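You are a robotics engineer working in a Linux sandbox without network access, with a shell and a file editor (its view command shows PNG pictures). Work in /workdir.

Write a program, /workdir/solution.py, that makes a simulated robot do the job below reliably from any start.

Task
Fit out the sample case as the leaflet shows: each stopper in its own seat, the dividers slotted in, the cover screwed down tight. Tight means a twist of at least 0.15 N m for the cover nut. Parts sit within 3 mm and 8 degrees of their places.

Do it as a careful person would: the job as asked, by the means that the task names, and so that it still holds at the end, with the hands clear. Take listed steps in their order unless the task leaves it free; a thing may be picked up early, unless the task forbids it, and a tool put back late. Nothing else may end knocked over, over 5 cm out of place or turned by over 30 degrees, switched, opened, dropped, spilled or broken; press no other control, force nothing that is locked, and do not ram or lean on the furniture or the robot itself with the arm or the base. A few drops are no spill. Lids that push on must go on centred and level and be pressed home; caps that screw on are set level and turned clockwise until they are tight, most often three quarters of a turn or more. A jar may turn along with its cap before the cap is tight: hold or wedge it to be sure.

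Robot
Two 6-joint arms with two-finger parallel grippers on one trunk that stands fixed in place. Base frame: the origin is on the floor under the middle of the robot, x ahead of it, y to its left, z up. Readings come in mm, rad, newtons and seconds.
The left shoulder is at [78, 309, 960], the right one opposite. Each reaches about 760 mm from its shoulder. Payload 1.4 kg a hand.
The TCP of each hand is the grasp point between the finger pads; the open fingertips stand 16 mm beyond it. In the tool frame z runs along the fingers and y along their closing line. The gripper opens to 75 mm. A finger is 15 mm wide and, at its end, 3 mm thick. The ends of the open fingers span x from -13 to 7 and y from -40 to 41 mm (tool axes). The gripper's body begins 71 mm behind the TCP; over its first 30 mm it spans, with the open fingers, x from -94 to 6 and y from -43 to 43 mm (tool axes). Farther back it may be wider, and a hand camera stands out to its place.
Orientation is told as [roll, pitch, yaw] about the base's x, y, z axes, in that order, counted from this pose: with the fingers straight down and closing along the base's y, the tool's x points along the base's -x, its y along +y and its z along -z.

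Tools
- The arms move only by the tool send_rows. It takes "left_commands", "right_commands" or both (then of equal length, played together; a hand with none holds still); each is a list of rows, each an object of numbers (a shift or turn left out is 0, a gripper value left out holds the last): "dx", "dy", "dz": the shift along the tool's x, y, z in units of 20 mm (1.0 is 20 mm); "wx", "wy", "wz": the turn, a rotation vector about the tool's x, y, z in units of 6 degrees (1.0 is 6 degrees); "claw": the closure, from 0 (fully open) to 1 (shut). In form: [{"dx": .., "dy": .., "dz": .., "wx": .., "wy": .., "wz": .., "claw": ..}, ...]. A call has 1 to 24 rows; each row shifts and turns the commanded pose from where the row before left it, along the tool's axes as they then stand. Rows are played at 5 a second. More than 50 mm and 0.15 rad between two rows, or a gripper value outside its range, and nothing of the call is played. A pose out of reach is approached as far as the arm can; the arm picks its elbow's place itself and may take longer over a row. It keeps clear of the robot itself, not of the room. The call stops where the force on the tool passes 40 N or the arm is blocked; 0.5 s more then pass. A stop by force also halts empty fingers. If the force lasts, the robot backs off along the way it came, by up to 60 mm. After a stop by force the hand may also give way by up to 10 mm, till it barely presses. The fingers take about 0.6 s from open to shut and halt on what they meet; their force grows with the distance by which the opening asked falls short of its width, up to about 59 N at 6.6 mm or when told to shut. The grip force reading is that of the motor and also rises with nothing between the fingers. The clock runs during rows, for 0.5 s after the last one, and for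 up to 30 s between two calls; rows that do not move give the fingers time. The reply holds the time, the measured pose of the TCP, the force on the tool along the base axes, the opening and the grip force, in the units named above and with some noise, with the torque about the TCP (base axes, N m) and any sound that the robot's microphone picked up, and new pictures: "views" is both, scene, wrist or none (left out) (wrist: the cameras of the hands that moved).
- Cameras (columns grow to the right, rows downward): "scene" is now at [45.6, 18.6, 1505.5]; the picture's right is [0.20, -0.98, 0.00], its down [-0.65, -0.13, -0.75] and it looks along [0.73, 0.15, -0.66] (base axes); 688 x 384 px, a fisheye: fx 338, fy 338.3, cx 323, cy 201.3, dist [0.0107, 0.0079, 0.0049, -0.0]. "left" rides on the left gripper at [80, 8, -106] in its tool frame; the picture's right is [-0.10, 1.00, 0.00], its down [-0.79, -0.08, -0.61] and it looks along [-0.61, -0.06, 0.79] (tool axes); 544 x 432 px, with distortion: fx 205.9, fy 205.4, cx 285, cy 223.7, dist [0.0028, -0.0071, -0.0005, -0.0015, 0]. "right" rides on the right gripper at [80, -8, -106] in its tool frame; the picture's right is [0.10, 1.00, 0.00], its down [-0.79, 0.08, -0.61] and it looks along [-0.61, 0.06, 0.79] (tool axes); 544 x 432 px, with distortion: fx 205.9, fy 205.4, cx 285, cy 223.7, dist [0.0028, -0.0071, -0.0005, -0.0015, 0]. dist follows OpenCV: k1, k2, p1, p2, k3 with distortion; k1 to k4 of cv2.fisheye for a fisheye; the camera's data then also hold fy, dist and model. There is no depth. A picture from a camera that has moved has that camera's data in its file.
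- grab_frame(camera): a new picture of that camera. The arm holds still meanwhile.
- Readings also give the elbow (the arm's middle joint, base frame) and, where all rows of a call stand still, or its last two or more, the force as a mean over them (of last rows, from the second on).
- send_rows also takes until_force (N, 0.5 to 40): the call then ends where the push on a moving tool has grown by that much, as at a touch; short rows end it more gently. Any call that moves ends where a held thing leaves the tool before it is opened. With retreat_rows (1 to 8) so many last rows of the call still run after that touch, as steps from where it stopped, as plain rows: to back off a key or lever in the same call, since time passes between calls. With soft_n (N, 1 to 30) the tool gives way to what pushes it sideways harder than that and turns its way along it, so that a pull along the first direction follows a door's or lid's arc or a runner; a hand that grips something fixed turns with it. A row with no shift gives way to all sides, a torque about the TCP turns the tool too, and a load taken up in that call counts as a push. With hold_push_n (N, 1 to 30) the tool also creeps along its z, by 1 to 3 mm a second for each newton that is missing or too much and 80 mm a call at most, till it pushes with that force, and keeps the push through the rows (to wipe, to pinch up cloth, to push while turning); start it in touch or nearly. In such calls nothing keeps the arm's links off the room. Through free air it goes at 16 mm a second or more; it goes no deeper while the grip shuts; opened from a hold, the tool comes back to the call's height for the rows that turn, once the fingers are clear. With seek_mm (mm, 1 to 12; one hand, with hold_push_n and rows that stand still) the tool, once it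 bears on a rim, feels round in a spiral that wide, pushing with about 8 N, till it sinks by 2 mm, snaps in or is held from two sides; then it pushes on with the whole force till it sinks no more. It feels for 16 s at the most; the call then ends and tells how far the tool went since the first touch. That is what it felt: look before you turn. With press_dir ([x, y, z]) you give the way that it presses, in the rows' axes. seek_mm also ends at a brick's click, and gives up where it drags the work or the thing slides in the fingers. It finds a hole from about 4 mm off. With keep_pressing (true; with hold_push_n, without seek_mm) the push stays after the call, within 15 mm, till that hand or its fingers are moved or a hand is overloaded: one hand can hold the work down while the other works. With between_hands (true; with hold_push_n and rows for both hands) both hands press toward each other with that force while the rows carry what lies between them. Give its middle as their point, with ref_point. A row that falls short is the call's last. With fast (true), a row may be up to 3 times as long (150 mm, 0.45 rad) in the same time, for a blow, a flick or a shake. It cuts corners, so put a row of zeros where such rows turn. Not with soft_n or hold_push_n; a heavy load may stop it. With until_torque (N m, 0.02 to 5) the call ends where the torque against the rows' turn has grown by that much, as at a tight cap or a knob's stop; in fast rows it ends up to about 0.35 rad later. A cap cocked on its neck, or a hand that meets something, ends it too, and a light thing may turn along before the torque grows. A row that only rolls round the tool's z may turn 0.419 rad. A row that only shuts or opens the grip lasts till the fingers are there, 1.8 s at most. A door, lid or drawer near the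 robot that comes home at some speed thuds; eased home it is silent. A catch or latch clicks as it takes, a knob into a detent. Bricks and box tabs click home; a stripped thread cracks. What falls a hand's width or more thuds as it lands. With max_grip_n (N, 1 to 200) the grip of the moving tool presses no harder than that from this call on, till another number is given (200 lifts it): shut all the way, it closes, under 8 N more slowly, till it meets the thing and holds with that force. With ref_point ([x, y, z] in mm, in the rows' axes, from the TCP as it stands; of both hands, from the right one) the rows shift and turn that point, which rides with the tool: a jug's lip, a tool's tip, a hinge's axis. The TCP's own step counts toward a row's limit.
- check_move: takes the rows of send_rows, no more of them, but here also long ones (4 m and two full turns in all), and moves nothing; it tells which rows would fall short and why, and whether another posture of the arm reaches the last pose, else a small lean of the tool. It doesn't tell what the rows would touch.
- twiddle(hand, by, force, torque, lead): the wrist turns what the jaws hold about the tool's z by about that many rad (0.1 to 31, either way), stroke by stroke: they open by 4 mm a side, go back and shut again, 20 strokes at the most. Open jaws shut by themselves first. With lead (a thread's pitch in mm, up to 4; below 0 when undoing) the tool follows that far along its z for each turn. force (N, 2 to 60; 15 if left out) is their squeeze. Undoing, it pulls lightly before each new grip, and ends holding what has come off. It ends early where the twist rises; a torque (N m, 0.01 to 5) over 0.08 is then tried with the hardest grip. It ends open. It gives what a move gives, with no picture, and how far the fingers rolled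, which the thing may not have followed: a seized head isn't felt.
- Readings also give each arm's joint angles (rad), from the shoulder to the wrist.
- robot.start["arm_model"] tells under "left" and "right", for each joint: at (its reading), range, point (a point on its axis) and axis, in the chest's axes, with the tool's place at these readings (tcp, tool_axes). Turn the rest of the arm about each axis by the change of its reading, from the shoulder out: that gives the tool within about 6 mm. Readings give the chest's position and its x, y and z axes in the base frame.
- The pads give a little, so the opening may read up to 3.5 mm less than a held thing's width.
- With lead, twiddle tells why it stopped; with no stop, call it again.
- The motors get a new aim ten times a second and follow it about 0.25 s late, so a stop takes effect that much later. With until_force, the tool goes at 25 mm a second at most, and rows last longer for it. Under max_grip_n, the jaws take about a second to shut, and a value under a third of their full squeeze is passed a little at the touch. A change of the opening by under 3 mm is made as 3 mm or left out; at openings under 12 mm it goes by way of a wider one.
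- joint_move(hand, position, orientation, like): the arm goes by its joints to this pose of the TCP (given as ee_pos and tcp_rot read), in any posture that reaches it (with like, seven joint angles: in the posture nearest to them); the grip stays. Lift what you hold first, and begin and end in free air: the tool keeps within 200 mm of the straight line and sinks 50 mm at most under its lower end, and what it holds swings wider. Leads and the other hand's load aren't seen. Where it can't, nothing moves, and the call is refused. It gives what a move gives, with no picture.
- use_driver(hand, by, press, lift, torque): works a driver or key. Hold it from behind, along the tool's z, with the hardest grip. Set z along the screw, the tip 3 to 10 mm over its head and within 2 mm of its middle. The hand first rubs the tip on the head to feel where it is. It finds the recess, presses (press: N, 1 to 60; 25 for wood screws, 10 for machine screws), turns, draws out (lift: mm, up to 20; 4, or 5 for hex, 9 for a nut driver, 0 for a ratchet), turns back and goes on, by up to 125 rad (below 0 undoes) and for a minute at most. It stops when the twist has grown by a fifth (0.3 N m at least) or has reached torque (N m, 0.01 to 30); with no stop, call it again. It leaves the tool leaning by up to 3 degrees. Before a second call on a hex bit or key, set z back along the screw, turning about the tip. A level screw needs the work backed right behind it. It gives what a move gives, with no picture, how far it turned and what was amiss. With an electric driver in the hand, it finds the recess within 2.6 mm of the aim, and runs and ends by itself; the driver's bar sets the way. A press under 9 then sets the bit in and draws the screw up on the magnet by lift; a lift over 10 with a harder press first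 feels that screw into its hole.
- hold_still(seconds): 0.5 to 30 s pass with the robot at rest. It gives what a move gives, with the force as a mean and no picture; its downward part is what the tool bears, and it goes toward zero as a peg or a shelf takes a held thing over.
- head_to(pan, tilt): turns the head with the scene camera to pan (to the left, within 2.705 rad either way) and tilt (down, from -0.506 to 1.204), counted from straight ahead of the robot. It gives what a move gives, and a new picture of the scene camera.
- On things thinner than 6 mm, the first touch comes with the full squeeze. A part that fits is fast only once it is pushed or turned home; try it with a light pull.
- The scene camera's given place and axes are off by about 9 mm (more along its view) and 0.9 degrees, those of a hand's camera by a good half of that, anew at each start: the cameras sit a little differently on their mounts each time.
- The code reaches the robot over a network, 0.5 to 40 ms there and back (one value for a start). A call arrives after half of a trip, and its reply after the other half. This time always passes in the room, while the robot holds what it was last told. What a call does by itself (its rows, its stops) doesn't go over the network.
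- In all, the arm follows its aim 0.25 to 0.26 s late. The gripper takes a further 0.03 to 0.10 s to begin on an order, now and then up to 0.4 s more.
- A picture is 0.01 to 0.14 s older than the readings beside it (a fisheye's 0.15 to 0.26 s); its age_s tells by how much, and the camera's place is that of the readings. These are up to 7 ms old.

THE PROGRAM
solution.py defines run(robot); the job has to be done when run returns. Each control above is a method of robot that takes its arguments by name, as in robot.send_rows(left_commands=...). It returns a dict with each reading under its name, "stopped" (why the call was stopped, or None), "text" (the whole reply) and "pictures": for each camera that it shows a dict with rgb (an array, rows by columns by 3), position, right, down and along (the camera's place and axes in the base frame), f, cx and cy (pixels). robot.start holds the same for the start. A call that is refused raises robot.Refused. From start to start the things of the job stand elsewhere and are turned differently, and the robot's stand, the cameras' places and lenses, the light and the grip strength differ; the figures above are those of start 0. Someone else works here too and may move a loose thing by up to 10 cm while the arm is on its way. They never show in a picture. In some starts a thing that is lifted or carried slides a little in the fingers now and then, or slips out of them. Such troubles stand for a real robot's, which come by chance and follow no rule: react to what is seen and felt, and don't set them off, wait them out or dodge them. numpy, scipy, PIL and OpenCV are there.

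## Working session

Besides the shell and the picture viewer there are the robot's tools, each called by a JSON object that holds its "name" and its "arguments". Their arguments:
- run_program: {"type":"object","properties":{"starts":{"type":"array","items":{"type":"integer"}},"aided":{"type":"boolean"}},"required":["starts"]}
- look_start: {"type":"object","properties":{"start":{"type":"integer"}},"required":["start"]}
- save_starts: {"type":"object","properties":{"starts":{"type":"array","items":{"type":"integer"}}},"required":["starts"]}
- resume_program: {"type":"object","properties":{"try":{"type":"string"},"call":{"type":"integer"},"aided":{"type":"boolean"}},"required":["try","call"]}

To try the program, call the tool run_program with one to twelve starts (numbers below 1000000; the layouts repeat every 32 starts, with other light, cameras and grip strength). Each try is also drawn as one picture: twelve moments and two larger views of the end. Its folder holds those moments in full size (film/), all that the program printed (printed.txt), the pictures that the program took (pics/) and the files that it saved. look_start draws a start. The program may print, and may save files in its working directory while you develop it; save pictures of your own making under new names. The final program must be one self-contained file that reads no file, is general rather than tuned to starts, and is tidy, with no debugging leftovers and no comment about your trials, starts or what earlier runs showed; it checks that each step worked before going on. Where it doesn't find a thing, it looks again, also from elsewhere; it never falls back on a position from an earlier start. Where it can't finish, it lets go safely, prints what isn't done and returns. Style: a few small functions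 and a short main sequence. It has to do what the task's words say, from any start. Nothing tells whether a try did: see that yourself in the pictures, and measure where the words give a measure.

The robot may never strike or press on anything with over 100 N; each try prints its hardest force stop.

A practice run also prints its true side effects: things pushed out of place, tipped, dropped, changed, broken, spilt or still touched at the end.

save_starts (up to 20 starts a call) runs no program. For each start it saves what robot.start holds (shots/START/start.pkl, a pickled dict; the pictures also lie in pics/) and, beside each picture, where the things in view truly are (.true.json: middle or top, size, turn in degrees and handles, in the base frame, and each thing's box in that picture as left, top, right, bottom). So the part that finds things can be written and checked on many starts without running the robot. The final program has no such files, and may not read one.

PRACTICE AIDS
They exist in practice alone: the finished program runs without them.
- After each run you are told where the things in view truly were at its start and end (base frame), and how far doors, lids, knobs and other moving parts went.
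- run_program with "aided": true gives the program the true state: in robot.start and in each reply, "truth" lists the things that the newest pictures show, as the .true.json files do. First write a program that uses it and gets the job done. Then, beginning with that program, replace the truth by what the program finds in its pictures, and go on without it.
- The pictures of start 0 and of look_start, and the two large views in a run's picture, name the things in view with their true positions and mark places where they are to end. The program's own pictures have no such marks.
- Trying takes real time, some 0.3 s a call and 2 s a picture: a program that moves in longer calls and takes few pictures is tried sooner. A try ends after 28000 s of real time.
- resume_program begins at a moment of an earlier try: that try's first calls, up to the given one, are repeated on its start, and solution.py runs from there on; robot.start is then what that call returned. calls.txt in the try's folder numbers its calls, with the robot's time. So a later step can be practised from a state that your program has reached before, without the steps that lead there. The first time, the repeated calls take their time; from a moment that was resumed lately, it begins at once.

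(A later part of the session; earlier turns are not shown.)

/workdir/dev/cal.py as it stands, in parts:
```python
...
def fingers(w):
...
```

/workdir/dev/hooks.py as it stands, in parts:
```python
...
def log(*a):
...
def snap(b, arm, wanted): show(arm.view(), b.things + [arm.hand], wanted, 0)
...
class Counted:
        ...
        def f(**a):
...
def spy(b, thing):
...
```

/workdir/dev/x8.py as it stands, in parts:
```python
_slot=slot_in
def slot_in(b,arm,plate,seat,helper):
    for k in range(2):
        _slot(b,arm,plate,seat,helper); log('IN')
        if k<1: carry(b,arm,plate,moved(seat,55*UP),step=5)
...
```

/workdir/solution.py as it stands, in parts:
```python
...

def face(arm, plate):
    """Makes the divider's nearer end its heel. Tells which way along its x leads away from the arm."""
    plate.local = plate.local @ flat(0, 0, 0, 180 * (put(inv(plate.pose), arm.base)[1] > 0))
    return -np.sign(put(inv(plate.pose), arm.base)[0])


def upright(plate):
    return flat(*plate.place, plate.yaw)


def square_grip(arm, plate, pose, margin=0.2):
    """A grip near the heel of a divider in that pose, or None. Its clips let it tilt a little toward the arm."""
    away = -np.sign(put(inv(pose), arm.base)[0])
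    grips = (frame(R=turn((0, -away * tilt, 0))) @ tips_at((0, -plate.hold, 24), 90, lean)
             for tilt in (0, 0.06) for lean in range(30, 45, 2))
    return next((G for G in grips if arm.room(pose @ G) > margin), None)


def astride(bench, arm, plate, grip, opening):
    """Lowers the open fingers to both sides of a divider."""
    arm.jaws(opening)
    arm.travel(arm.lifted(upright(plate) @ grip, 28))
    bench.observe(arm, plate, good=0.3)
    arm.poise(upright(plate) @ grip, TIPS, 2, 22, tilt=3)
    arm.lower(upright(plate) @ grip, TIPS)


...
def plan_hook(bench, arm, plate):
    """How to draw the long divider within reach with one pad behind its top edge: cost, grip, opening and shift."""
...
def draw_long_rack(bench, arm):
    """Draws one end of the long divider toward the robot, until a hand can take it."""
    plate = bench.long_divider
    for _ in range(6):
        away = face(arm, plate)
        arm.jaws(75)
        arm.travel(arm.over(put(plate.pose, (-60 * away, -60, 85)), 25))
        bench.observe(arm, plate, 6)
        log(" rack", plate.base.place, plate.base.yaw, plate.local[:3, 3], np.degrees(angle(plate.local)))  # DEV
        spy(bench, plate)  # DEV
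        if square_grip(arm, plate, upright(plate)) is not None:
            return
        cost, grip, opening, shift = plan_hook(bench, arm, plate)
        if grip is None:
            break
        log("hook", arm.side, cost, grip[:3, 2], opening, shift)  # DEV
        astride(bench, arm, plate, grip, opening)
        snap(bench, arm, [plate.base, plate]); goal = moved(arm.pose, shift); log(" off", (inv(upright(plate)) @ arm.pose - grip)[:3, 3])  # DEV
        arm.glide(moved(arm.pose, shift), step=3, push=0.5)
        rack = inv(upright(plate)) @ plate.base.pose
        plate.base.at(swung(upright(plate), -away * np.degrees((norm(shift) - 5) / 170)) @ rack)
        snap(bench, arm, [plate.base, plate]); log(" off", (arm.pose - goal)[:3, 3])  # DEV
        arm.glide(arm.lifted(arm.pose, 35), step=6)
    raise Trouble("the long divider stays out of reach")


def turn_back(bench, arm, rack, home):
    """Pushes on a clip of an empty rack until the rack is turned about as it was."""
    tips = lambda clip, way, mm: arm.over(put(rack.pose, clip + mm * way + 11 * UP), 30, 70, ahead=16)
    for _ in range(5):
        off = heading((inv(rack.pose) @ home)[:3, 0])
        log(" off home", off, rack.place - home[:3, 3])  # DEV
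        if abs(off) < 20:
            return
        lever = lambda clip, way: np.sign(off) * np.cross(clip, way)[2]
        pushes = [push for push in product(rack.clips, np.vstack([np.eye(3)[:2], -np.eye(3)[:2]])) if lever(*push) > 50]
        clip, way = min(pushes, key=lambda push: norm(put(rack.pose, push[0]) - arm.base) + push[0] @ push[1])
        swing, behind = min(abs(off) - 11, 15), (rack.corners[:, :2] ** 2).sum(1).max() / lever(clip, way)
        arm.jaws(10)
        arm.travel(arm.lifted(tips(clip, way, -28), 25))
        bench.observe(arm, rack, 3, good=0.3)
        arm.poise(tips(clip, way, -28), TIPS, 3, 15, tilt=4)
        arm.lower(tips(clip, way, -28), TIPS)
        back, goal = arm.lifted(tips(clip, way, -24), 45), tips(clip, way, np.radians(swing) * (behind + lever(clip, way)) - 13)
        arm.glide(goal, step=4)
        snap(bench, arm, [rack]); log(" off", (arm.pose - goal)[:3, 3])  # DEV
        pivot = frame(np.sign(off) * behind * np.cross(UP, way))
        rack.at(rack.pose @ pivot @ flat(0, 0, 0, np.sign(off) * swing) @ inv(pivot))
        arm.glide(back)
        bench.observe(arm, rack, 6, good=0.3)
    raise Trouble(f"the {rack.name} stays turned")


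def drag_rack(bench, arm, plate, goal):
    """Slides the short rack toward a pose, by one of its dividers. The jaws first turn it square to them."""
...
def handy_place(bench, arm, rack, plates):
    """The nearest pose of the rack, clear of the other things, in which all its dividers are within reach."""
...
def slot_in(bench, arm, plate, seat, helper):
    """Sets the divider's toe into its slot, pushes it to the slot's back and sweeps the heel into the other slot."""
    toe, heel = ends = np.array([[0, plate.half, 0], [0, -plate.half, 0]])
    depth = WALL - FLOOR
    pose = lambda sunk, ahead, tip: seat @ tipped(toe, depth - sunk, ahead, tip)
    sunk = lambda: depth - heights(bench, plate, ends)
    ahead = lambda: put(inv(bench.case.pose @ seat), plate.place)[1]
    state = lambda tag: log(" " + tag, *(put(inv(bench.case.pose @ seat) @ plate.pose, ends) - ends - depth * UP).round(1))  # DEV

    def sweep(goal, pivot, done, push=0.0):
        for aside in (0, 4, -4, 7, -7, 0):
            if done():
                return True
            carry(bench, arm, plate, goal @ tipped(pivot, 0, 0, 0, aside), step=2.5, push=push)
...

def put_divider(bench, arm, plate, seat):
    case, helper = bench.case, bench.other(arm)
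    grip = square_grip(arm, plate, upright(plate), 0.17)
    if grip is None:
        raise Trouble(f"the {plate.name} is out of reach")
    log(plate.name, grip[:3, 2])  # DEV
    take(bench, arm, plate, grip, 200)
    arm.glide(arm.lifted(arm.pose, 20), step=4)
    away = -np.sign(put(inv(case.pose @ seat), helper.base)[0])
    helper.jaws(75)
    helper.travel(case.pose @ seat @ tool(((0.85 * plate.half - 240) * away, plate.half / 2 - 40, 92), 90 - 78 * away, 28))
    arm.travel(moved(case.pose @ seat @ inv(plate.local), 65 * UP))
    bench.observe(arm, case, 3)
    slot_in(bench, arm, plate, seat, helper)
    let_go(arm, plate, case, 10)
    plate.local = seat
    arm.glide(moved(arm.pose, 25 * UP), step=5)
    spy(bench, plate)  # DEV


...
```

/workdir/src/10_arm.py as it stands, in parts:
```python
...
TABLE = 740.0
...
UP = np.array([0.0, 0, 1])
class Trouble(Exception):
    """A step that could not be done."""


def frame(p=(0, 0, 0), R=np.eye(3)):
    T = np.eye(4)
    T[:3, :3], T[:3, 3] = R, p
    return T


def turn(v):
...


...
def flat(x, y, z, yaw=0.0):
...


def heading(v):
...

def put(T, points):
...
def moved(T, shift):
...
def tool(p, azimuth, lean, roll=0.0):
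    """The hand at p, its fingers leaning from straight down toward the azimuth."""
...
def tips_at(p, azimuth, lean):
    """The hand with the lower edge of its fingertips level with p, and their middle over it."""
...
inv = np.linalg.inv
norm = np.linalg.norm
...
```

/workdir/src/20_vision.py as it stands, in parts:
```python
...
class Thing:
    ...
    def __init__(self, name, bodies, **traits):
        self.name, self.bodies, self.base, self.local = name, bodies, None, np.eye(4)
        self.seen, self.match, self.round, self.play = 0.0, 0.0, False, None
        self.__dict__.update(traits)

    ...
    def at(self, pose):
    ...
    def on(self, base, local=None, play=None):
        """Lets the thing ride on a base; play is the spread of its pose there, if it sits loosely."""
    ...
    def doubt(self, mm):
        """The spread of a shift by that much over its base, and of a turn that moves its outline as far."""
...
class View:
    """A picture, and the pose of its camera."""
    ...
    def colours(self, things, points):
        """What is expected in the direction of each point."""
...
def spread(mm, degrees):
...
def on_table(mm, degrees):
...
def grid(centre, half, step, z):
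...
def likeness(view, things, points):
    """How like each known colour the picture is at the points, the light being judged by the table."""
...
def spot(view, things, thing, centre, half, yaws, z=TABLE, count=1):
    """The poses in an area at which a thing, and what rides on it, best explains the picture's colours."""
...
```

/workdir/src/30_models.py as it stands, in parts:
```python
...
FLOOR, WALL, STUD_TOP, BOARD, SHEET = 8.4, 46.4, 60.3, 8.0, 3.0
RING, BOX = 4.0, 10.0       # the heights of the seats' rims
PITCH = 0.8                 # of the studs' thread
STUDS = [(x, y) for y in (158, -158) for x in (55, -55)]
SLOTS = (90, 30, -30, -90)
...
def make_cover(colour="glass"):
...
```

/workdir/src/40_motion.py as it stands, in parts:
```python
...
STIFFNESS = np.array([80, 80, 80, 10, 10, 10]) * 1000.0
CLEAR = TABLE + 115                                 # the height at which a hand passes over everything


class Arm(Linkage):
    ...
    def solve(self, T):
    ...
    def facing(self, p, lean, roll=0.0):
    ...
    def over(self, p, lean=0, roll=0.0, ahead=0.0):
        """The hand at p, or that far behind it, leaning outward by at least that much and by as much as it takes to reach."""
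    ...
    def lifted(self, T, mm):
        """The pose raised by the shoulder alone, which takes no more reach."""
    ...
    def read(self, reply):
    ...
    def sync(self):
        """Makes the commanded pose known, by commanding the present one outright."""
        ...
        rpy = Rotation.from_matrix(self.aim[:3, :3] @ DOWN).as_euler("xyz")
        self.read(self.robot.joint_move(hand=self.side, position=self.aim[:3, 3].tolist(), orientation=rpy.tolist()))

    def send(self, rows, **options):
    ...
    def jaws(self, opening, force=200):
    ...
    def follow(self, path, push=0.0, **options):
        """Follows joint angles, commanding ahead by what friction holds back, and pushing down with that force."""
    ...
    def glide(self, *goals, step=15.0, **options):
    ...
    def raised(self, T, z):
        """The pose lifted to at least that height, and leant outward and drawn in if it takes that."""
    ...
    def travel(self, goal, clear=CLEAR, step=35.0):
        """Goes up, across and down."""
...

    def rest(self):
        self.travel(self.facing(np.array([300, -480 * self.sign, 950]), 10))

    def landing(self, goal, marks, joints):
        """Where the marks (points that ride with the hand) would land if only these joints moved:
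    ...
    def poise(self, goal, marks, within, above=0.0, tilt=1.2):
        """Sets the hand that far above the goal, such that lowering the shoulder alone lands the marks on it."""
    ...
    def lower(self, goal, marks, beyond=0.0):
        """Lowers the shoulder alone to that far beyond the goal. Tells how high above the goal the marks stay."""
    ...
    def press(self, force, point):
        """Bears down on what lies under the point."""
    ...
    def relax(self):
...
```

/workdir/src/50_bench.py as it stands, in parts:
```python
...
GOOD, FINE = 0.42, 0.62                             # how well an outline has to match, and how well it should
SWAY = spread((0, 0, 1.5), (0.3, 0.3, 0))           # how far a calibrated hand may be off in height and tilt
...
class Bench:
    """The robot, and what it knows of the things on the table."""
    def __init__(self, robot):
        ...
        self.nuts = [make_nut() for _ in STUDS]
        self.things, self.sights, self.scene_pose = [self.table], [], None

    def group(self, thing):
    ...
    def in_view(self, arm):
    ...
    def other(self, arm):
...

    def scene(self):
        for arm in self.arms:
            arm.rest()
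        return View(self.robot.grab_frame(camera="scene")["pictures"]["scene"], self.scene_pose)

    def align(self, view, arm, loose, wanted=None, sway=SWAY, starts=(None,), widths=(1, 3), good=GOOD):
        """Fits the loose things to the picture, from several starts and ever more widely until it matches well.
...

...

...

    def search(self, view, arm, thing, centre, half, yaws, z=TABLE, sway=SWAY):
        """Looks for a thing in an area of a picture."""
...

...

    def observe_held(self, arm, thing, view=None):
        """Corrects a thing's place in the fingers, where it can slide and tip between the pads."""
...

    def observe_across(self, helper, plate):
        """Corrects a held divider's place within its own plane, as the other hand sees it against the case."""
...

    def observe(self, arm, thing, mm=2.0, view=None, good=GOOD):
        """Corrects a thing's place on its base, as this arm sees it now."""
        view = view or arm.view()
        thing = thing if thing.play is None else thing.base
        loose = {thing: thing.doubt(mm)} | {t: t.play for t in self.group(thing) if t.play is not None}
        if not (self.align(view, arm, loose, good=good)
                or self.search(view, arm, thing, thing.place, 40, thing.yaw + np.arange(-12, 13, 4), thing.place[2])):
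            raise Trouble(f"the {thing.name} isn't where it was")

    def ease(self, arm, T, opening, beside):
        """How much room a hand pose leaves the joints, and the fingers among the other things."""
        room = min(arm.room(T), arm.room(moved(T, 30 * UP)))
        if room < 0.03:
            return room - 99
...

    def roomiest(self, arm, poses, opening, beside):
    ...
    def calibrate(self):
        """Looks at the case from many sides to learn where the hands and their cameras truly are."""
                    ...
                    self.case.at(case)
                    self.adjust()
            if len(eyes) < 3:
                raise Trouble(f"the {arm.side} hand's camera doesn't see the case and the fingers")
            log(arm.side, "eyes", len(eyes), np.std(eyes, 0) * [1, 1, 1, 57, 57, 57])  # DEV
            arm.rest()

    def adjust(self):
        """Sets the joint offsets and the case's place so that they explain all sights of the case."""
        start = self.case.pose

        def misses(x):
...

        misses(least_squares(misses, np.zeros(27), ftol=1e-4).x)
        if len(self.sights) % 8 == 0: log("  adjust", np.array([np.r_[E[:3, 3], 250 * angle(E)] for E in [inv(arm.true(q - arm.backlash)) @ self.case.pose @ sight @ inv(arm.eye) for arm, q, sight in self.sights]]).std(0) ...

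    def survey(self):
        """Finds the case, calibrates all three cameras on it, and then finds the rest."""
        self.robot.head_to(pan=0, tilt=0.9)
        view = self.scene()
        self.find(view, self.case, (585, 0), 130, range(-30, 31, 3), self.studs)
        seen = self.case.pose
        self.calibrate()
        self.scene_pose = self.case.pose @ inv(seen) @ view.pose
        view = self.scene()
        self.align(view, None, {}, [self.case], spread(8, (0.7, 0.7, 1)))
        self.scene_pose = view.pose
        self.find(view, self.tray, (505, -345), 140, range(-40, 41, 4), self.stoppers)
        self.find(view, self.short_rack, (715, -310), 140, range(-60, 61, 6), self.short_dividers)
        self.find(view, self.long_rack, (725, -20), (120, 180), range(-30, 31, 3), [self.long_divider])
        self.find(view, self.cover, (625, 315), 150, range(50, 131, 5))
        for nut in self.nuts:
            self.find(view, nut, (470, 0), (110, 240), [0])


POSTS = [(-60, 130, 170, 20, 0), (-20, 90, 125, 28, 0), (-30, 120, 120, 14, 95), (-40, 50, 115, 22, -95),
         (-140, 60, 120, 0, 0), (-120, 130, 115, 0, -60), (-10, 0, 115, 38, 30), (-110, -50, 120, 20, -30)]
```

```bash
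cd /workdir && cp -r src tmp/src_a && python - <<'P'
def sub(s,a,b,new):
    i=s.index(a); j=s.index(b,i) if b else len(s)
    return s[:i]+new+s[j:]
def rep(s,a,b):
    assert s.count(a)==1,(a,s.count(a)); return s.replace(a,b)

# ---- motion
p='src/40_motion.py'; s=open(p).read()
s=rep(s,'''        self.read(self.robot.joint_move(hand=self.side, position=self.aim[:3, 3].tolist(), orientation=rpy.tolist()))
''','''        with suppress(self.robot.Refused):
            self.read(self.robot.joint_move(hand=self.side, position=self.aim[:3, 3].tolist(), orientation=rpy.tolist()))
''')
s=rep(s,'''    def rest(self):
        self.travel(self.facing(np.array([300, -480 * self.sign, 950]), 10))
''','''    def rest(self, x=300):
        goal = self.facing(np.array([x, -480 * self.sign, 950]), 10)
        if norm(goal[:3, 3] - self.pose[:3, 3]) > 40:
            self.travel(goal, HIGH_UP)
''')
s=rep(s,"CLEAR = TABLE + 115                                 # the height at which a hand passes over everything\n",
"CLEAR = TABLE + 115                                 # the height at which a hand passes over everything\nHIGH_UP = TABLE + 200                               # the same, should a divider hang down from the fingers\n")
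open(p,'w').write(s)

# ---- bench
p='src/50_bench.py'; s=open(p).read()
s=sub(s,"    def scene(self):","    def align(",'''    def held(self, arm):
        return next((t for t in self.things if t.base is arm.hand), None)

    def holder(self, thing):
        return next((arm for arm in self.arms if thing.base is arm.hand), None)

    def scene(self):
        for arm in self.arms:
            arm.rest(440 if self.held(arm) else 300)
        return View(self.robot.grab_frame(camera="scene")["pictures"]["scene"], self.scene_pose)

''')
s=sub(s,"    def search(self","    def observe_across(",'''    def search(self, view, arm, thing, centre, half, yaws, z=TABLE, sway=SWAY, good=GOOD):
        """Looks for a thing in an area of a picture."""
        found = spot(view, self.in_view(arm), thing, centre, half, [thing.yaw] if thing.round else yaws, z, count=3)
        log("  spot", thing.name, np.array([gain for gain, _ in found]))  # DEV
        return self.align(view, arm, {thing: thing.doubt(4)}, sway=sway, starts=[pose for _, pose in found], good=good)

    def views(self, place, scene=None):
        """Pictures of a place, with the arm that took them: from the head, and from above by the free hands."""
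        yield scene or self.scene(), None
        for arm in sorted(self.arms, key=lambda arm: norm(place[:2] - arm.base[:2])):
            pose = arm.raised(arm.over(np.array([place[0] - 45, place[1], TABLE + 170]), 10), 0)
            if not self.held(arm) and arm.room(pose) > 0:
                arm.jaws(10)
                arm.travel(pose)
                yield arm.view(), arm
                arm.rest()

    def find(self, thing, centre, half, yaws, scene=None):
        """Looks for a thing on the table, from one place after another."""
        for view, arm in self.views(np.array(centre), scene):
            if self.search(view, arm, thing, centre, half, yaws, sway=SWAY * bool(arm)):
                return
        raise Trouble(f"the {thing.name} isn't to be seen")

    def find_stopper(self, stopper):
        """Looks for a stopper where it was, in the case, on the tray and on the table."""
        last, yaws = stopper.place, range(-90, 90, 15)
        areas = [(self.case, self.case.place + FLOOR * UP, (60, 140)), (self.tray, self.tray.place + BOARD * UP, (70, 120)),
                 (None, np.array([*last[:2], TABLE]), 200)]
        for view, arm in list(self.views(last))[::-1]:
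            pass

    def observe_held(self, arm, thing, view=None):
        """Corrects a thing's place in the fingers, where it can slide and tip between the pads."""
        across = np.abs(thing.local[1, :3])
        slip = spread(1.2 - across, 0.3 + across * min(60 / np.abs(thing.corners).max(), 2))
        slip[5] *= not thing.round
        return self.align(view or arm.view(), arm, {thing: slip}, sway=np.zeros(6), good=0.3)

''')
s=sub(s,"    def find_stopper(","    def observe_held(",'''    def find_stopper(self, stopper, scene):
        """Looks for a stopper where it was, in the case, on the tray and on the table."""
        last, yaws = stopper.place, range(-90, 90, 15)
        areas = [(self.case, self.case.place + FLOOR * UP, (60, 140)), (self.tray, self.tray.place + BOARD * UP, (70, 120)),
                 (None, np.array([*last[:2], TABLE]), 200)]
        for view, arm in self.views(last, scene):
            if arm:
                self.align(view, arm, {}, self.group(self.case) + self.group(self.tray), spread(3, 0.5), good=0.3)
            if arm and self.align(view, arm, {stopper: stopper.doubt(2)}, sway=np.zeros(6), good=FINE):
                return
            finds = [(*spot(view, self.in_view(arm), stopper, centre, half, yaws, centre[2])[0], base) for base, centre, half in areas]
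            gain, pose, base = max(finds, key=lambda find: find[0])
            log("  stopper", np.array([f[0] for f in finds]), pose[:3, 3])  # DEV
            if arm and self.align(view, arm, {stopper: stopper.doubt(4)}, sway=np.zeros(6), starts=[pose], good=0.55):
                stopper.on(base)
                return
            if not arm and gain > 0.25:
                last[:2] = pose[:2, 3]
        raise Trouble(f"the {stopper.name} isn't to be seen")

    def look_again(self, *things):
        """Finds things anew, which may have been moved or dropped."""
        scene = self.scene()
        for thing in things:
            if thing in self.stoppers and not self.holder(thing):
                self.find_stopper(thing, scene)
            elif not thing.base:
                self.find(thing, thing.place, 130, thing.yaw + np.arange(-45, 46, 5), scene)
            log("  again", thing.name, thing.place, thing.yaw)  # DEV

''')
s=sub(s,"    def observe(self","    def ease(",'''    def observe(self, arm, thing, mm=2.0, view=None, good=GOOD):
        """Corrects a thing's place, as this arm sees it now. Tells by how much."""
        view, before, whole = view or arm.view(), thing.place.copy(), thing.base or thing
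        loose = {whole: whole.doubt(mm)} | {t: t.play for t in self.group(whole) if t.play is not None}
        seen = self.align(view, arm, loose, good=good) \\
            or self.search(view, arm, whole, whole.place, 40, whole.yaw + np.arange(-12, 13, 4), whole.place[2])
        if seen and thing not in loose:
            seen = self.align(view, arm, {thing: thing.doubt(1)}, sway=np.zeros(6), good=good)
        if not seen:
            raise Trouble(f"the {thing.name} isn't where it was")
        return norm(thing.place - before)

''')
s=rep(s,'''        for arm in self.arms:
            arm.jaws(40)
            eyes = []''','''        self.sights = []
        for arm in self.arms:
            arm.jaws(40)
            eyes = []''')
s=rep(s,'''                    self.adjust()
            if len(eyes) < 3:
                raise Trouble(f"the {arm.side} hand's camera doesn't see the case and the fingers")
''','''                    scatter = self.adjust()
            if len(eyes) < 3 or scatter > 2:
                raise Trouble(f"the {arm.side} hand's camera doesn't see the case and the fingers steadily")
''')
s=rep(s,'''"""Sets the joint offsets and the case's place so that they explain all sights of the case."""''','''"""Sets the joint offsets and the case's place so that they explain all sights of the case. Tells how well."""''')
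s=sub(s,"        misses(least_squares(","    def survey(",'''        left = misses(least_squares(misses, np.zeros(27), ftol=1e-4).x)[:-27]
        if len(self.sights) % 8 == 0: log("  adjust", left.reshape(-1, 6).std(0), left.std(), self.case.place, self.case.yaw)  # DEV
        return left.std()

''')
s=sub(s,"    def survey(","POSTS =",'''    def survey(self):
        """Finds the case, calibrates all three cameras on it, and then finds the rest."""
        self.things, self.scene_pose = [self.table, self.case, *self.studs], None
        self.robot.head_to(pan=0, tilt=0.9)
        self.find(self.case, (585, 0), 160, range(-30, 31, 3))
        self.calibrate()
        view, case = self.scene(), self.case.pose
        if not self.search(view, None, self.case, self.case.place, 50, self.case.yaw + np.arange(-6, 7, 3), sway=np.zeros(6)):
            raise Trouble("the case isn't to be seen")
        view.pose = case @ inv(self.case.pose) @ view.pose
        self.case.at(case)
        self.align(view, None, {}, [self.case], spread(8, (0.7, 0.7, 1)))
        self.scene_pose = view.pose
        for things, *area in [([self.tray, *self.stoppers], (505, -345), 140, range(-40, 41, 4)),
                              ([self.short_rack, *self.short_dividers], (715, -310), 140, range(-60, 61, 6)),
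                              ([self.long_rack, self.long_divider], (725, -20), (120, 180), range(-30, 31, 3)),
                              ([self.cover], (625, 315), 150, range(50, 131, 5)),
                              *(([nut], (470, 0), (110, 240), [0]) for nut in self.nuts)]:
            self.things += things
            self.find(things[0], *area, view)
        self.nuts.sort(key=lambda nut: -nut.place[1])
        self.case.home = self.case.pose


''')
s=rep(s,"self.things, self.sights, self.scene_pose = [self.table], [], None","self.things, self.sights, self.scene_pose = [], [], None")
open(p,'w').write(s)

p='src/20_vision.py'; s=open(p).read()
s=rep(s,"self.seen, self.match, self.round, self.play = 0.0, 0.0, False, None","self.seen, self.match, self.round, self.play, self.home = 0.0, 0.0, False, None, None")
open(p,'w').write(s)
P
cat > src/60_steps.py <<'P'


# ---------------------------------------------------------------- taking, carrying and setting down

TIPS = np.array([[0, -12, 12.0], [0, 12, 12]])


def upright(thing):
    return flat(*thing.place, thing.yaw)


def take(bench, arm, thing, grip, force, spare=14):
    """Grips a thing; the grip is the hand's pose in the thing's frame."""
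    goal = lambda: upright(thing) @ grip
    arm.jaws(thing.width + spare)
    for _ in range(4):
        arm.travel(arm.lifted(goal(), 35))
        if bench.observe(arm, thing, 3) < 10:
            break
    arm.glide(arm.lifted(goal(), 8))
    for _ in range(3):
        if bench.observe(arm, thing) > 8:
            raise Trouble(f"the {thing.name} is being moved")
        if arm.landing(goal(), TIPS, [1])[1] < 1.5 and abs(arm.height(goal(), TIPS)) < 1.6:
            break
        arm.poise(goal(), TIPS, 1.0, tilt=2)
    arm.jaws(0, force)
    arm.relax()
    log(" gripped", arm.opening, (inv(goal()) @ arm.pose)[:3, 3])  # DEV
    if not max(thing.width - 4.5, 2) < arm.opening < thing.width + 2:
        raise Trouble(f"the fingers didn't get the {thing.name}")
    if thing.play is not None:      # the pads set a divider upright and square
        pivot, across = frame(arm.pose[:3, 3]), arm.pose[:3, 1] * np.sign(arm.pose[:3, 1] @ thing.pose[:3, 0])
        thing.at(pivot @ frame(R=turn(np.cross(thing.pose[:3, 0], across))) @ inv(pivot) @ thing.pose)
    thing.at(moved(thing.pose, -(inv(arm.pose) @ thing.pose)[1, 3] * arm.pose[:3, 1]))
    if thing.play is None:
        bench.align(arm.view(), arm, {thing: thing.doubt(1)}, sway=np.zeros(6))
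    thing.on(arm.hand)


def let_go(arm, thing, base, spare=12):
    arm.relax()
    arm.jaws(thing.width + spare)
    thing.on(base)


def round_grips(arm, thing, height, leans):
    """Grips from all sides for a thing that is round about z, with the fingertips at that height."""
    toward = heading(thing.place - arm.base)
    return [tips_at(thing.place + height * UP, toward + side, lean)
            for side in (0, 20, -20, 40, -40, 60, -60, 80, -80) for lean in leans]


def bare_table(bench, view, area):
    return (likeness(view, bench.things, area)[..., 0] > 0.45) & (view.colours(bench.things, area) == 0)


def bare_place(bench, arm, view):
    """A bare place at the arm's side of the table, where it reaches straight down."""
    area = grid((450, -420 * arm.sign), (120, 200), 4, TABLE)
    room = 4 * cv2.distanceTransform(np.pad(np.uint8(bare_table(bench, view, area)), 1), cv2.DIST_L2, 5)[1:-1, 1:-1]
    worth = np.minimum(room, 50) - 0.3 * np.maximum(norm(area - arm.base, axis=2) - 500, 0) - 0.01 * np.abs(area[..., 1])
    log(" bare", room.ravel()[worth.argmax()], area.reshape(-1, 3)[worth.argmax()])  # DEV
    return area.reshape(-1, 3)[worth.argmax()]


def set_down(bench, arm, place):
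    thing = bench.held(arm)
    goal = bench.roomiest(arm, [flat(*place, yaw) @ inv(thing.local) for yaw in range(0, 360, 10)], thing.width + 17, thing)
    arm.travel(moved(goal, 12 * UP))
    arm.lower(goal, TIPS, 3)
    let_go(arm, thing, None)
    thing.at(flat(*thing.place[:2], TABLE, thing.yaw))


def carry(bench, arm, thing, *poses, **options):
    """Moves a held thing through poses in the case."""
    arm.glide(*(bench.case.pose @ T @ inv(thing.local) for T in poses), **options)


def bring(bench, arm, thing, pose, clear=CLEAR):
    """Brings a held thing to a pose over the case, and looks at the case from there."""
    for _ in range(3):
        arm.travel(bench.case.pose @ pose @ inv(thing.local), clear)
        if bench.observe(arm, bench.case, 3, good=0.3) < 15:
            return


def heights(thing, marks):
    """How high above the case's floor the marks on a thing are."""
    return put(thing.pose, marks)[:, 2] - TABLE - FLOOR


def aim(bench, arm, thing, goal, marks, within, look=True, helper=None):
    """Poises a held thing over a pose in the case, so that lowering lands its marks there."""
    for first in (True, False, False, False):
        view = arm.view()
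        seen = bench.observe_held(arm, thing, view)
        if look:
            bench.observe(arm, bench.case, 1, view, good=0.3)
        if helper and (first or not seen):
            seen |= bench.observe_across(helper, thing)
        if not seen:
            raise Slipped(f"the {thing.name} has slid in the fingers")
        hand, points = bench.case.pose @ goal @ inv(thing.local), put(thing.local, marks)
        if arm.landing(hand, points, [1])[1] < within and 2 < arm.height(hand, points) < 9:
            break
        arm.poise(hand, points, 0.7 * within, 6)
    return hand, points


def enter(bench, arm, thing, seat, marks, depth, within, rest=0.0, look=True):
    """Lowers a held thing straight into its seat, down to the height where it is to be let go."""
    for shift in 2 * within * np.array([(0, 0), (0, 1), (0, -1), (1, 0), (-1, 0), (1, 1), (-1, -1), (1, -1), (-1, 1)]):
        carry(bench, arm, thing, moved(seat, (*shift, depth + 10)))
        height = arm.lower(*aim(bench, arm, thing, moved(seat, (*shift, depth)), marks, within, look), 6)
        log(" entered", height)  # DEV
        if height < -1:
            carry(bench, arm, thing, moved(seat, (rest - 2) * UP), step=5)
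            log(" seated", (inv(bench.case.pose @ seat) @ thing.pose)[:3, 3])  # DEV
            if thing.place[2] - TABLE - seat[2, 3] < rest + min(2.5, depth / 2):
                return
    raise Trouble(f"the {thing.name} doesn't go into its place")


def tipped(toe, height, ahead, tip, aside=0.0):
    """A shift up and toward the toe, with a tip about the toe that raises the heel, and a swing of the heel (mm)."""
    way, length = toe / norm(toe), 2 * norm(toe)
    return frame(toe + height * UP + ahead * way, turn((tip * np.cross(UP, way) + aside * UP) / length)) @ frame(-toe)


# ---------------------------------------------------------------- bringing the case within reach, and back

def take_nut(bench, arm, nut):
    if not bench.holder(nut):
        take(bench, arm, nut, inv(nut.pose) @ bench.roomiest(arm, round_grips(arm, nut, 3, range(0, 45, 4)), 42, nut), 15, 17)


def park_nut(bench, nut):
    """Sets a nut aside, at the side of the arm that is to screw it on."""
    arm = bench.arms[bench.nuts.index(nut) // 2]
    place = bare_place(bench, arm, bench.scene())
    take_nut(bench, arm, nut)
    set_down(bench, arm, place)


def shove_case(bench, goal, touch):
    """Slides the case with both fingertips on its front wall; touch is their x in the case's frame."""
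    arm, case = bench.right, bench.case
    hook, off = tips_at((touch, 0, 20), 0, 30), 14 * np.sign(touch + 73)
    arm.jaws(75)
    for _ in range(3):
        arm.travel(case.pose @ moved(hook, (off, 0, 50)))
        if bench.observe(arm, case, 3, good=0.3) < 10:
            break
    arm.glide(case.pose @ moved(hook, (off, 0, 0)))
    target = goal
    for _ in range(3):
        arm.glide(target @ hook, step=8)
        pushed = arm.pose @ inv(hook)
        case.at(flat(*pushed[:2, 3], TABLE, heading(pushed[:3, 0])))
        bench.observe(arm, case, 5, good=0.3)
        log("case", case.place, case.yaw, arm.reply["right_contact_force"])  # DEV
        if abs(case.place[0] - goal[0, 3]) < 6:
            break
        target = moved(target, (goal[0, 3] - case.place[0], 0, 0))
    arm.glide(case.pose @ moved(hook, (off, 0, 0)), case.pose @ moved(hook, (off, 0, 60)))
    if abs(case.place[0] - goal[0, 3]) > 15:
        raise Trouble("the case doesn't slide")


def draw_case(bench):
    """Draws the case to where both hands reach its studs straight down, between the tray and the cover."""
    area = grid((400, 0), (120, 160), 4, TABLE)
    edge = area[(bare_table(bench, bench.scene(), area).mean(1) > 0.5).argmax(), 0, 0]
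    right, left = (put(t.pose, t.corners)[:, 1] for t in (bench.tray, bench.cover))
    log("edge", edge, right.max(), left.min())  # DEV
    bench.working_place = flat(np.clip(edge + 50, 432, 446), np.clip((right.max() + left.min()) / 2, -8, 8), TABLE)
    shove_case(bench, bench.working_place, -49.5)


def return_case(bench):
    bench.left.rest()
    shove_case(bench, moved(bench.case.home, (-22, 0, 0)), -90)
    bench.right.rest()


# ---------------------------------------------------------------- the stoppers

def take_stopper(bench, stopper):
    """Takes a stopper by a grip that leaves room both where it is and at its seat."""
    sides = range(-80, 81, 20) if stopper.round else [0, 180]
    stopper.at(stopper.pose @ flat(0, 0, 0, -stopper.yaw * stopper.round))
    options = []
    for arm, lean in product(bench.arms, range(4, 37, 4)):
        grips = [tips_at((0, 0, stopper.hold), side, lean) for side in sides]
        pick, place = (np.array([bench.ease(arm, T @ G, stopper.width + spare, stopper) for G in grips]) - 0.01 * np.abs(sides)
                       for T, spare in ((stopper.pose, 14), (bench.case.pose @ stopper.seat, 8)))
        options.append((pick.max() + place.max() - 0.12 * lean, arm, grips[pick.argmax()]))
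    worth, arm, grip = max(options, key=lambda option: option[0])
    log(stopper.name, arm.side, worth, grip[:3, 2], arm.reply["t"])  # DEV
    bench.other(arm).rest()
    take(bench, arm, stopper, grip, 10)


def edge_into_ring(bench, arm, stopper, seat):
    """Sets the stopper's edge into the ring, draws it against the ring's wall and lays it level."""
    radius = stopper.corners[:, 0].max()
    toes, tip = [put(flat(0, 0, 0, yaw), (radius, 0, 0)) for yaw in range(0, 360, 30)], 0.32 * radius
    hand = lambda toe: bench.case.pose @ seat @ tipped(toe, 0, 0, tip) @ inv(stopper.local)
    toe = max(toes, key=lambda toe: bench.ease(arm, hand(toe), stopper.width, stopper) + 0.05 * (hand(toe) @ arm.eye)[2, 3])
    for _ in range(4):
        carry(bench, arm, stopper, seat @ tipped(toe, RING + 10, -2.5, tip))
        arm.lower(*aim(bench, arm, stopper, seat @ tipped(toe, RING, -2.5, tip), [toe], 1.0), 4)
        carry(bench, arm, stopper, seat @ tipped(toe, 0, 3, tip), step=1.5, push=1)
        log(" drawn", (inv(bench.case.pose @ seat) @ stopper.pose)[:3, 3], heights(stopper, [toe]))  # DEV
        for aside in (0, 3, -3):
            carry(bench, arm, stopper, seat @ frame(np.cross(UP, toe) * aside / radius) @ tipped(toe, -2, 2, 0), step=5, push=1)
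            log(" level", (inv(bench.case.pose @ seat) @ stopper.pose)[:3, 3])  # DEV
            if heights(stopper, [(0, 0, 0)])[0] < 1.5:
                return arm.press(3, stopper.place)
    raise Trouble(f"the {stopper.name} doesn't go into its ring")


def in_seat(bench, arm, stopper):
    """Looks from above whether the stopper sits in its seat."""
    arm.travel(arm.over(put(bench.case.pose, stopper.seat[:3, 3]) + [15, 0, 85], 5), TABLE + 85)
    view = arm.view()
    bench.observe(arm, bench.case, view=view, good=0.3)
    stopper.on(bench.case, stopper.seat)
    seen = bench.align(view, arm, {stopper: stopper.doubt(1.5)}, sway=np.zeros(6))
    log(" placed", seen, stopper.match, (inv(stopper.seat) @ stopper.local)[:3, 3])  # DEV
    return seen and norm((inv(stopper.seat) @ stopper.local)[:3, 3]) < (1.6 if stopper.round else 3)


def put_stopper(bench, stopper):
    if not bench.holder(stopper):
        take_stopper(bench, stopper)
    arm = bench.holder(stopper)
    seats = [stopper.seat @ flat(0, 0, 0, yaw) for yaw in range(0, 360, 10 if stopper.round else 180)]
    hand = lambda seat: bench.case.pose @ seat @ inv(stopper.local)
    seat = max(seats, key=lambda T: bench.ease(arm, hand(T), stopper.width + 8, stopper) - 0.01 * abs(heading(-hand(T)[:3, 0])))
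    bring(bench, arm, stopper, moved(seat, 45 * UP))
    if stopper.round:
        edge_into_ring(bench, arm, stopper, seat)
    else:
        enter(bench, arm, stopper, seat, [(x, 0, 0) for x in (-20, 20)], BOX, 0.8, max(BOX - stopper.hold, 0))
    let_go(arm, stopper, bench.case, 8)
    arm.glide(moved(arm.pose, 25 * UP), step=5)
    if not in_seat(bench, arm, stopper):
        raise Trouble(f"the {stopper.name} isn't in its seat")


P
python - <<'P'
old=open('/workdir/tmp/src_a/60_steps.py').read()
def cut(a,b): return old[old.index(a):old.index(b)]
def rep(s,a,b):
    assert s.count(a)==1,(a,s.count(a)); return s.replace(a,b)
racks=cut('def face(','def upright(')+cut('def square_grip(','def slot_in(')
racks=rep(racks,'''        bench.observe(arm, plate, 6)
''','''        bench.observe(arm, plate, 6)
        plate.base.home = plate.base.pose if plate.base.home is None else plate.base.home
''')
racks=rep(racks,"        spy(bench, plate)  # DEV\n","")
racks=rep(racks,"        snap(bench, arm, [plate.base, plate]); goal = moved(arm.pose, shift); log(\" off\", (inv(upright(plate)) @ arm.pose - grip)[:3, 3])  # DEV\n","")
racks=rep(racks,"        snap(bench, arm, [plate.base, plate]); log(\" off\", (arm.pose - goal)[:3, 3])  # DEV\n","")
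racks=rep(racks,"        snap(bench, arm, [rack]); log(\" off\", (arm.pose - goal)[:3, 3])  # DEV\n","")
racks=rep(racks,"def turn_back(bench, arm, rack, home):","def turn_back(bench, rack):")
racks=rep(racks,'''    tips = lambda clip, way, mm:''','''    arm, home = min(bench.arms, key=lambda arm: norm(put(rack.pose, rack.clips) - arm.base, axis=1).min()), rack.home
    bench.other(arm).rest()
    tips = lambda clip, way, mm:''')
racks=rep(racks,'''    arm.travel(arm.lifted(upright(plate) @ grip, 28))
    bench.observe(arm, plate, good=0.3)
''','''    arm.travel(arm.lifted(upright(plate) @ grip, 28))
    if bench.observe(arm, plate, good=0.3) > 25:
        raise Trouble(f"the {plate.name} is being moved")
''')
slot=cut('def slot_in(','def put_divider(').replace('heights(bench, plate','heights(plate')
new='''# ---------------------------------------------------------------- the dividers
# A divider can only be gripped squarely if its plane passes near the shoulder, so its rack is turned for that.
# Its heel is the end at the hand, its toe the other one.

'''+racks+slot+'''def level(bench, arm, plate):
    """Presses the lower edge of a divider that has tipped in the fingers on the table, or on the empty tray."""
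    ground = bench.case.pose @ flat(128, 0, 0, 90 - 90 * arm.sign) if plate is bench.long_divider \\
        else flat(*bench.tray.place + BOARD * UP, -90)
    plate.local = inv(plate.grip)
    arm.travel(ground @ frame((0, 40, 120)) @ plate.grip, HIGH_UP)
    arm.glide(ground @ frame((0, 0, 4)) @ plate.grip, step=6)
    arm.press(6, put(plate.pose, (0, -plate.hold, 0)))
    plate.at(flat(*plate.place[:2], ground[2, 3], plate.yaw))
    arm.glide(moved(arm.pose, 30 * UP))
    log(" levelled", bench.observe_held(arm, plate))  # DEV


def put_divider(bench, arm, plate, seat):
    helper = bench.other(arm)
    if not bench.holder(plate):
        plate.grip = square_grip(arm, plate, upright(plate), 0.15)
        if plate.grip is None:
            raise Trouble(f"the {plate.name} is out of reach")
        log(plate.name, arm.side, plate.grip[:3, 2], arm.reply["t"])  # DEV
        take(bench, arm, plate, plate.grip, 200)
        arm.glide(arm.lifted(arm.pose, 20), step=4)
    away = -np.sign(put(inv(bench.case.pose @ seat), helper.base)[0])
    arm.travel(arm.raised(bench.case.pose @ seat @ inv(plate.local), HIGH_UP), HIGH_UP)
    if not bench.observe_held(arm, plate):
        level(bench, arm, plate)
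    helper.jaws(75)
    helper.travel(bench.case.pose @ seat @ tool(((0.85 * plate.half - 240) * away, plate.half / 2 - 40, 92), 90 - 78 * away, 28))
    bring(bench, arm, plate, moved(seat, 60 * UP))
    slot_in(bench, arm, plate, seat, helper)
    let_go(arm, plate, bench.case, 8)
    plate.local = seat
    arm.glide(moved(arm.pose, 25 * UP), step=5)


def put_long_divider(bench, plate):
    arm = bench.holder(plate)
    if not arm:
        arm = min(bench.arms, key=lambda arm: plan_hook(bench, arm, plate)[0])
        bench.other(arm).rest()
        draw_long_rack(bench, arm)
    put_divider(bench, arm, plate, flat(0, 0, FLOOR, 90 - 90 * arm.sign))


def put_short_divider(bench, plate):
    """The farthest one is taken first, and the rack is slid back by the last one."""
    arm, rack = bench.right, bench.short_rack
    if not bench.holder(plate):
        plates = [p for p in bench.short_dividers if p.base is rack]
        for each in plates:
            face(arm, each)
        rack.home = rack.pose if rack.home is None else rack.home
        if len(plates) == 1:
            drag_rack(bench, arm, plate, rack.home)
        for _ in range(3):
            if square_grip(arm, plate, upright(plate), 0.15) is None:
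                drag_rack(bench, arm, plates[0], handy_place(bench, arm, rack, plates))
    put_divider(bench, arm, plate, flat(0, SLOTS[::-1][bench.short_dividers.index(plate)], FLOOR, -90))


# ---------------------------------------------------------------- the cover and its nuts

def put_cover(bench, cover):
    """The cover hides the case from the hand that holds it, so the case is sighted beforehand."""
    arm, case = bench.left, bench.case
    bench.right.rest()
    if bench.holder(cover):
        set_down(bench, arm, put(case.pose, (150, 300, 0)))
    grips = [tips_at((0, 0, 7), -90, lean) for lean in range(10, 46, 3)]
    grip = max(grips, key=lambda G: min(arm.room(moved(T @ G, 40 * UP)) for T in (cover.pose, case.pose @ cover.seat)))
    arm.jaws(40)
    arm.travel(moved(case.pose @ cover.seat @ grip, 20 * UP))
    bench.observe(arm, case, 3)
    bench.observe(arm, case, 1)
    drift = arm.drift
    log("cover", grip[:3, 2], arm.reply["t"])  # DEV
    take(bench, arm, cover, grip, 45, 24)
    arm.travel(moved(case.pose @ cover.seat @ inv(cover.local), 45 * UP))
    arm.drift = drift
    enter(bench, arm, cover, cover.seat, [(x, y, 0) for x, y in STUDS], STUD_TOP - WALL, 1.2, look=False)
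    arm.glide(bench.working_place @ inv(case.pose) @ arm.pose, step=4, push=2)
    case.at(upright(cover) @ inv(cover.seat) @ frame((TABLE + WALL - cover.place[2]) * UP))
    let_go(arm, cover, case)
    cover.bodies, cover.local = make_cover("haze").bodies, cover.seat
    arm.travel(arm.over(case.place + [-60, 60, 110], 15))
    view = arm.view()
    bench.align(view, arm, {case: case.doubt(3)}, [case, *bench.studs], good=0.3)
    bench.align(view, arm, {cover: spread((1, 1, 3), 0.5)}, sway=np.zeros(6), good=0.3)
    log(" cover on", cover.match, cover.local[:3, 3], case.place, case.yaw)  # DEV
    if norm((cover.local - cover.seat)[:3, 3]) > 6:
        raise Trouble("the cover doesn't lie on the case")
    cover.local = cover.seat


def azimuth(arm, nut):
    """How far the upright hand is turned, counted from the line between the shoulder and the nut."""
    return (heading(-arm.pose[:3, 0]) - heading(nut.place - arm.base) + 180) % 360 - 180


def set_nut_on(bench, arm, nut, stud):
    take_nut(bench, arm, nut)
    yaw = heading(stud.place - arm.base) - heading(-arm.pose[:3, 0]) + nut.yaw - bench.case.yaw
    seat = flat(*stud.local[:2, 3], STUD_TOP - 4, yaw)
    bring(bench, arm, nut, moved(seat, 30 * UP))
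    enter(bench, arm, nut, seat, [(0, 0, 0)], 4, 0.7)
    nut.on(stud, flat(0, 0, STUD_TOP - WALL - 4.5))


def twist_nut(arm, nut, degrees, step, torque):
    """Turns the gripped nut clockwise. Tells whether it went all the way without that much torque."""
    grip, turns = inv(nut.pose) @ arm.pose, np.linspace(0, -degrees, int(degrees / step) + 2)[1:]
    start, free = azimuth(arm, nut), False
    with suppress(Trouble):
        arm.follow(np.array([arm.solve(nut.pose @ flat(0, 0, 0, yaw) @ grip) for yaw in turns]), push=2, until_torque=torque)
        free = True
    nut.local[2, 3] = max(nut.local[2, 3] - PITCH * (start - azimuth(arm, nut)) / 360, SHEET)
    log(" t%.0f:%.2f" % (start - azimuth(arm, nut), arm.reply[arm.side + "_moment"][2]), "" if free else "stop")  # DEV
    return free


def grip_nut(bench, arm, nut, side, force):
    """Opens, swings back over the nut, and grips it anew."""
    hand = lambda side, height: tips_at(nut.place + height * UP, heading(nut.place - arm.base) + side, 0)
    arm.relax()
    arm.jaws(48)
    if norm(arm.pose[:3, 3] - nut.place) > 50:
        arm.travel(hand(0, 25))
    sides = np.linspace(azimuth(arm, nut), side, int(abs(side - azimuth(arm, nut)) / 7.9) + 2)
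    arm.follow(np.array([arm.solve(hand(s, 12)) for s in sides] + [arm.solve(hand(side, height)) for height in (8, 4)]))
    if not bench.align(arm.view(), arm, {bench.case: on_table(2, 0)}, [nut], np.zeros(6)):
        raise Trouble("the nut isn't on its stud")
    arm.poise(hand(side, 3.5), TIPS, 2.2, tilt=2)
    arm.jaws(0, force)
    arm.relax()
    if abs(arm.opening - nut.width + 1) > 3:
        raise Trouble("the fingers didn't get the nut")


def tighten(bench, arm, nut, friction):
    """Turns a snug nut on by small steps. Tells whether the twist has risen well above what is asked for."""
    grip_nut(bench, arm, nut, 50, 200)
    for degrees in (13, 3, 3, 3, 3, 3, 4, 4, 4, 4):
        if not twist_nut(arm, nut, degrees, 2, 0.3) or arm.reply[arm.side + "_moment"][2] - friction > TIGHT + 0.09:
            return True
    return arm.reply[arm.side + "_moment"][2] - friction > TIGHT + 0.03


def screw_nut(bench, nut):
    """Runs a nut down its stud with a light grip, stroke by stroke, and tightens it with a hard one."""
    arm, stud = bench.arms[bench.nuts.index(nut) // 2], bench.studs[bench.nuts.index(nut)]
    bench.other(arm).rest()
    log("nut", arm.side, arm.reply["t"])  # DEV
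    if nut.base is stud:
        grip_nut(bench, arm, nut, 102, 15)
    else:
        set_nut_on(bench, arm, nut, stud)
    frictions = [0.06]
    for _ in range(20):
        if twist_nut(arm, nut, azimuth(arm, nut) + 102, 7.9, 0.06):
            frictions.append(arm.reply[arm.side + "_moment"][2])
        elif tighten(bench, arm, nut, np.median(frictions)):
            let_go(arm, nut, stud, 22)
            nut.local[2, 3] = SHEET
            return arm.glide(moved(arm.pose, 30 * UP))
        grip_nut(bench, arm, nut, 102, 15)
    raise Trouble("the nut doesn't get tight")


# ---------------------------------------------------------------- the job

def free_hands(bench):
    """Opens the hands that hold nothing, and notes what has fallen out of them."""
    for arm in bench.arms:
        arm.read(bench.robot.hold_still(seconds=0.5))
        thing = bench.held(arm)
        if thing and arm.opening < thing.width / 2:
            print(f"The {thing.name} has fallen out of the fingers.")
            thing.on(None).at(flat(*thing.place[:2], TABLE, thing.yaw))
        if not bench.held(arm):
            arm.jaws(arm.opening + 12)


def insist(bench, step, *things):
    """Does a step; after trouble it finds the things anew and starts the step again."""
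    for tries_left in range(4, -1, -1):
        try:
            if tries_left < 4:
                free_hands(bench)
                if step is not Bench.survey:
                    bench.look_again(bench.case, *{t.base for t in things} & {bench.tray, bench.long_rack, bench.short_rack}, *things)
            return step(bench, *things)
        except (Trouble, bench.robot.Refused) as why:
            print(f"Trouble: {why}.")
            log("TROUBLE", why, max(arm.reply["t"] for arm in bench.arms)); trouble(bench)  # DEV
            if not tries_left:
                raise


def leave_safely(bench):
    with suppress(Trouble, bench.robot.Refused):
        free_hands(bench)
        for arm in filter(bench.held, bench.arms):
            set_down(bench, arm, bare_place(bench, arm, bench.scene()))
        for arm in bench.arms:
            arm.rest()


def plan(bench):
    """The steps, each with its name and what it handles."""
    yield from (("a nut set aside", park_nut, nut) for nut in bench.nuts)
    yield "the case drawn near", draw_case
    yield from ((f"the {stopper.name} seated", put_stopper, stopper) for stopper in bench.stoppers)
    yield "the long divider slotted in", put_long_divider, bench.long_divider
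    yield "the long rack turned back", turn_back, bench.long_rack
    yield from (("a short divider slotted in", put_short_divider, plate) for plate in bench.short_dividers[::-1])
    yield "the short rack turned back", turn_back, bench.short_rack
    yield "the cover laid on", put_cover, bench.cover
    yield from (("a nut screwed tight", screw_nut, nut) for nut in bench.nuts)
    yield "the case pushed back", return_case


def run(robot):
    bench = Bench(robot)
    steps = list(plan(bench))
    try:
        insist(bench, Bench.survey)
        steps = list(plan(bench))
        while steps:
            insist(bench, *steps[0][1:])
            steps.pop(0)
        print("The case is fitted out and its cover is screwed down.")
    except (Trouble, robot.Refused):
        leave_safely(bench)
        print("Not done:", "; ".join(name for name, *_ in steps))
'''
open('/workdir/src/60_steps.py','a').write(new)
p='/workdir/src/10_arm.py'; s=open(p).read()
s=rep(s,'''    """A step that could not be done."""
''','''    """A step that could not be done."""


class Slipped(Trouble):
    """A held thing isn't seen where it should be in the fingers."""
''')
open(p,'w').write(s)
p='/workdir/src/30_models.py'; s=open(p).read()
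s=rep(s,"PITCH = 0.8                 # of the studs' thread\n","PITCH, TIGHT = 0.8, 0.15    # the studs' thread, and the twist that a nut must have (N m)\n")
open(p,'w').write(s)
P
```

```text
(no output)
```

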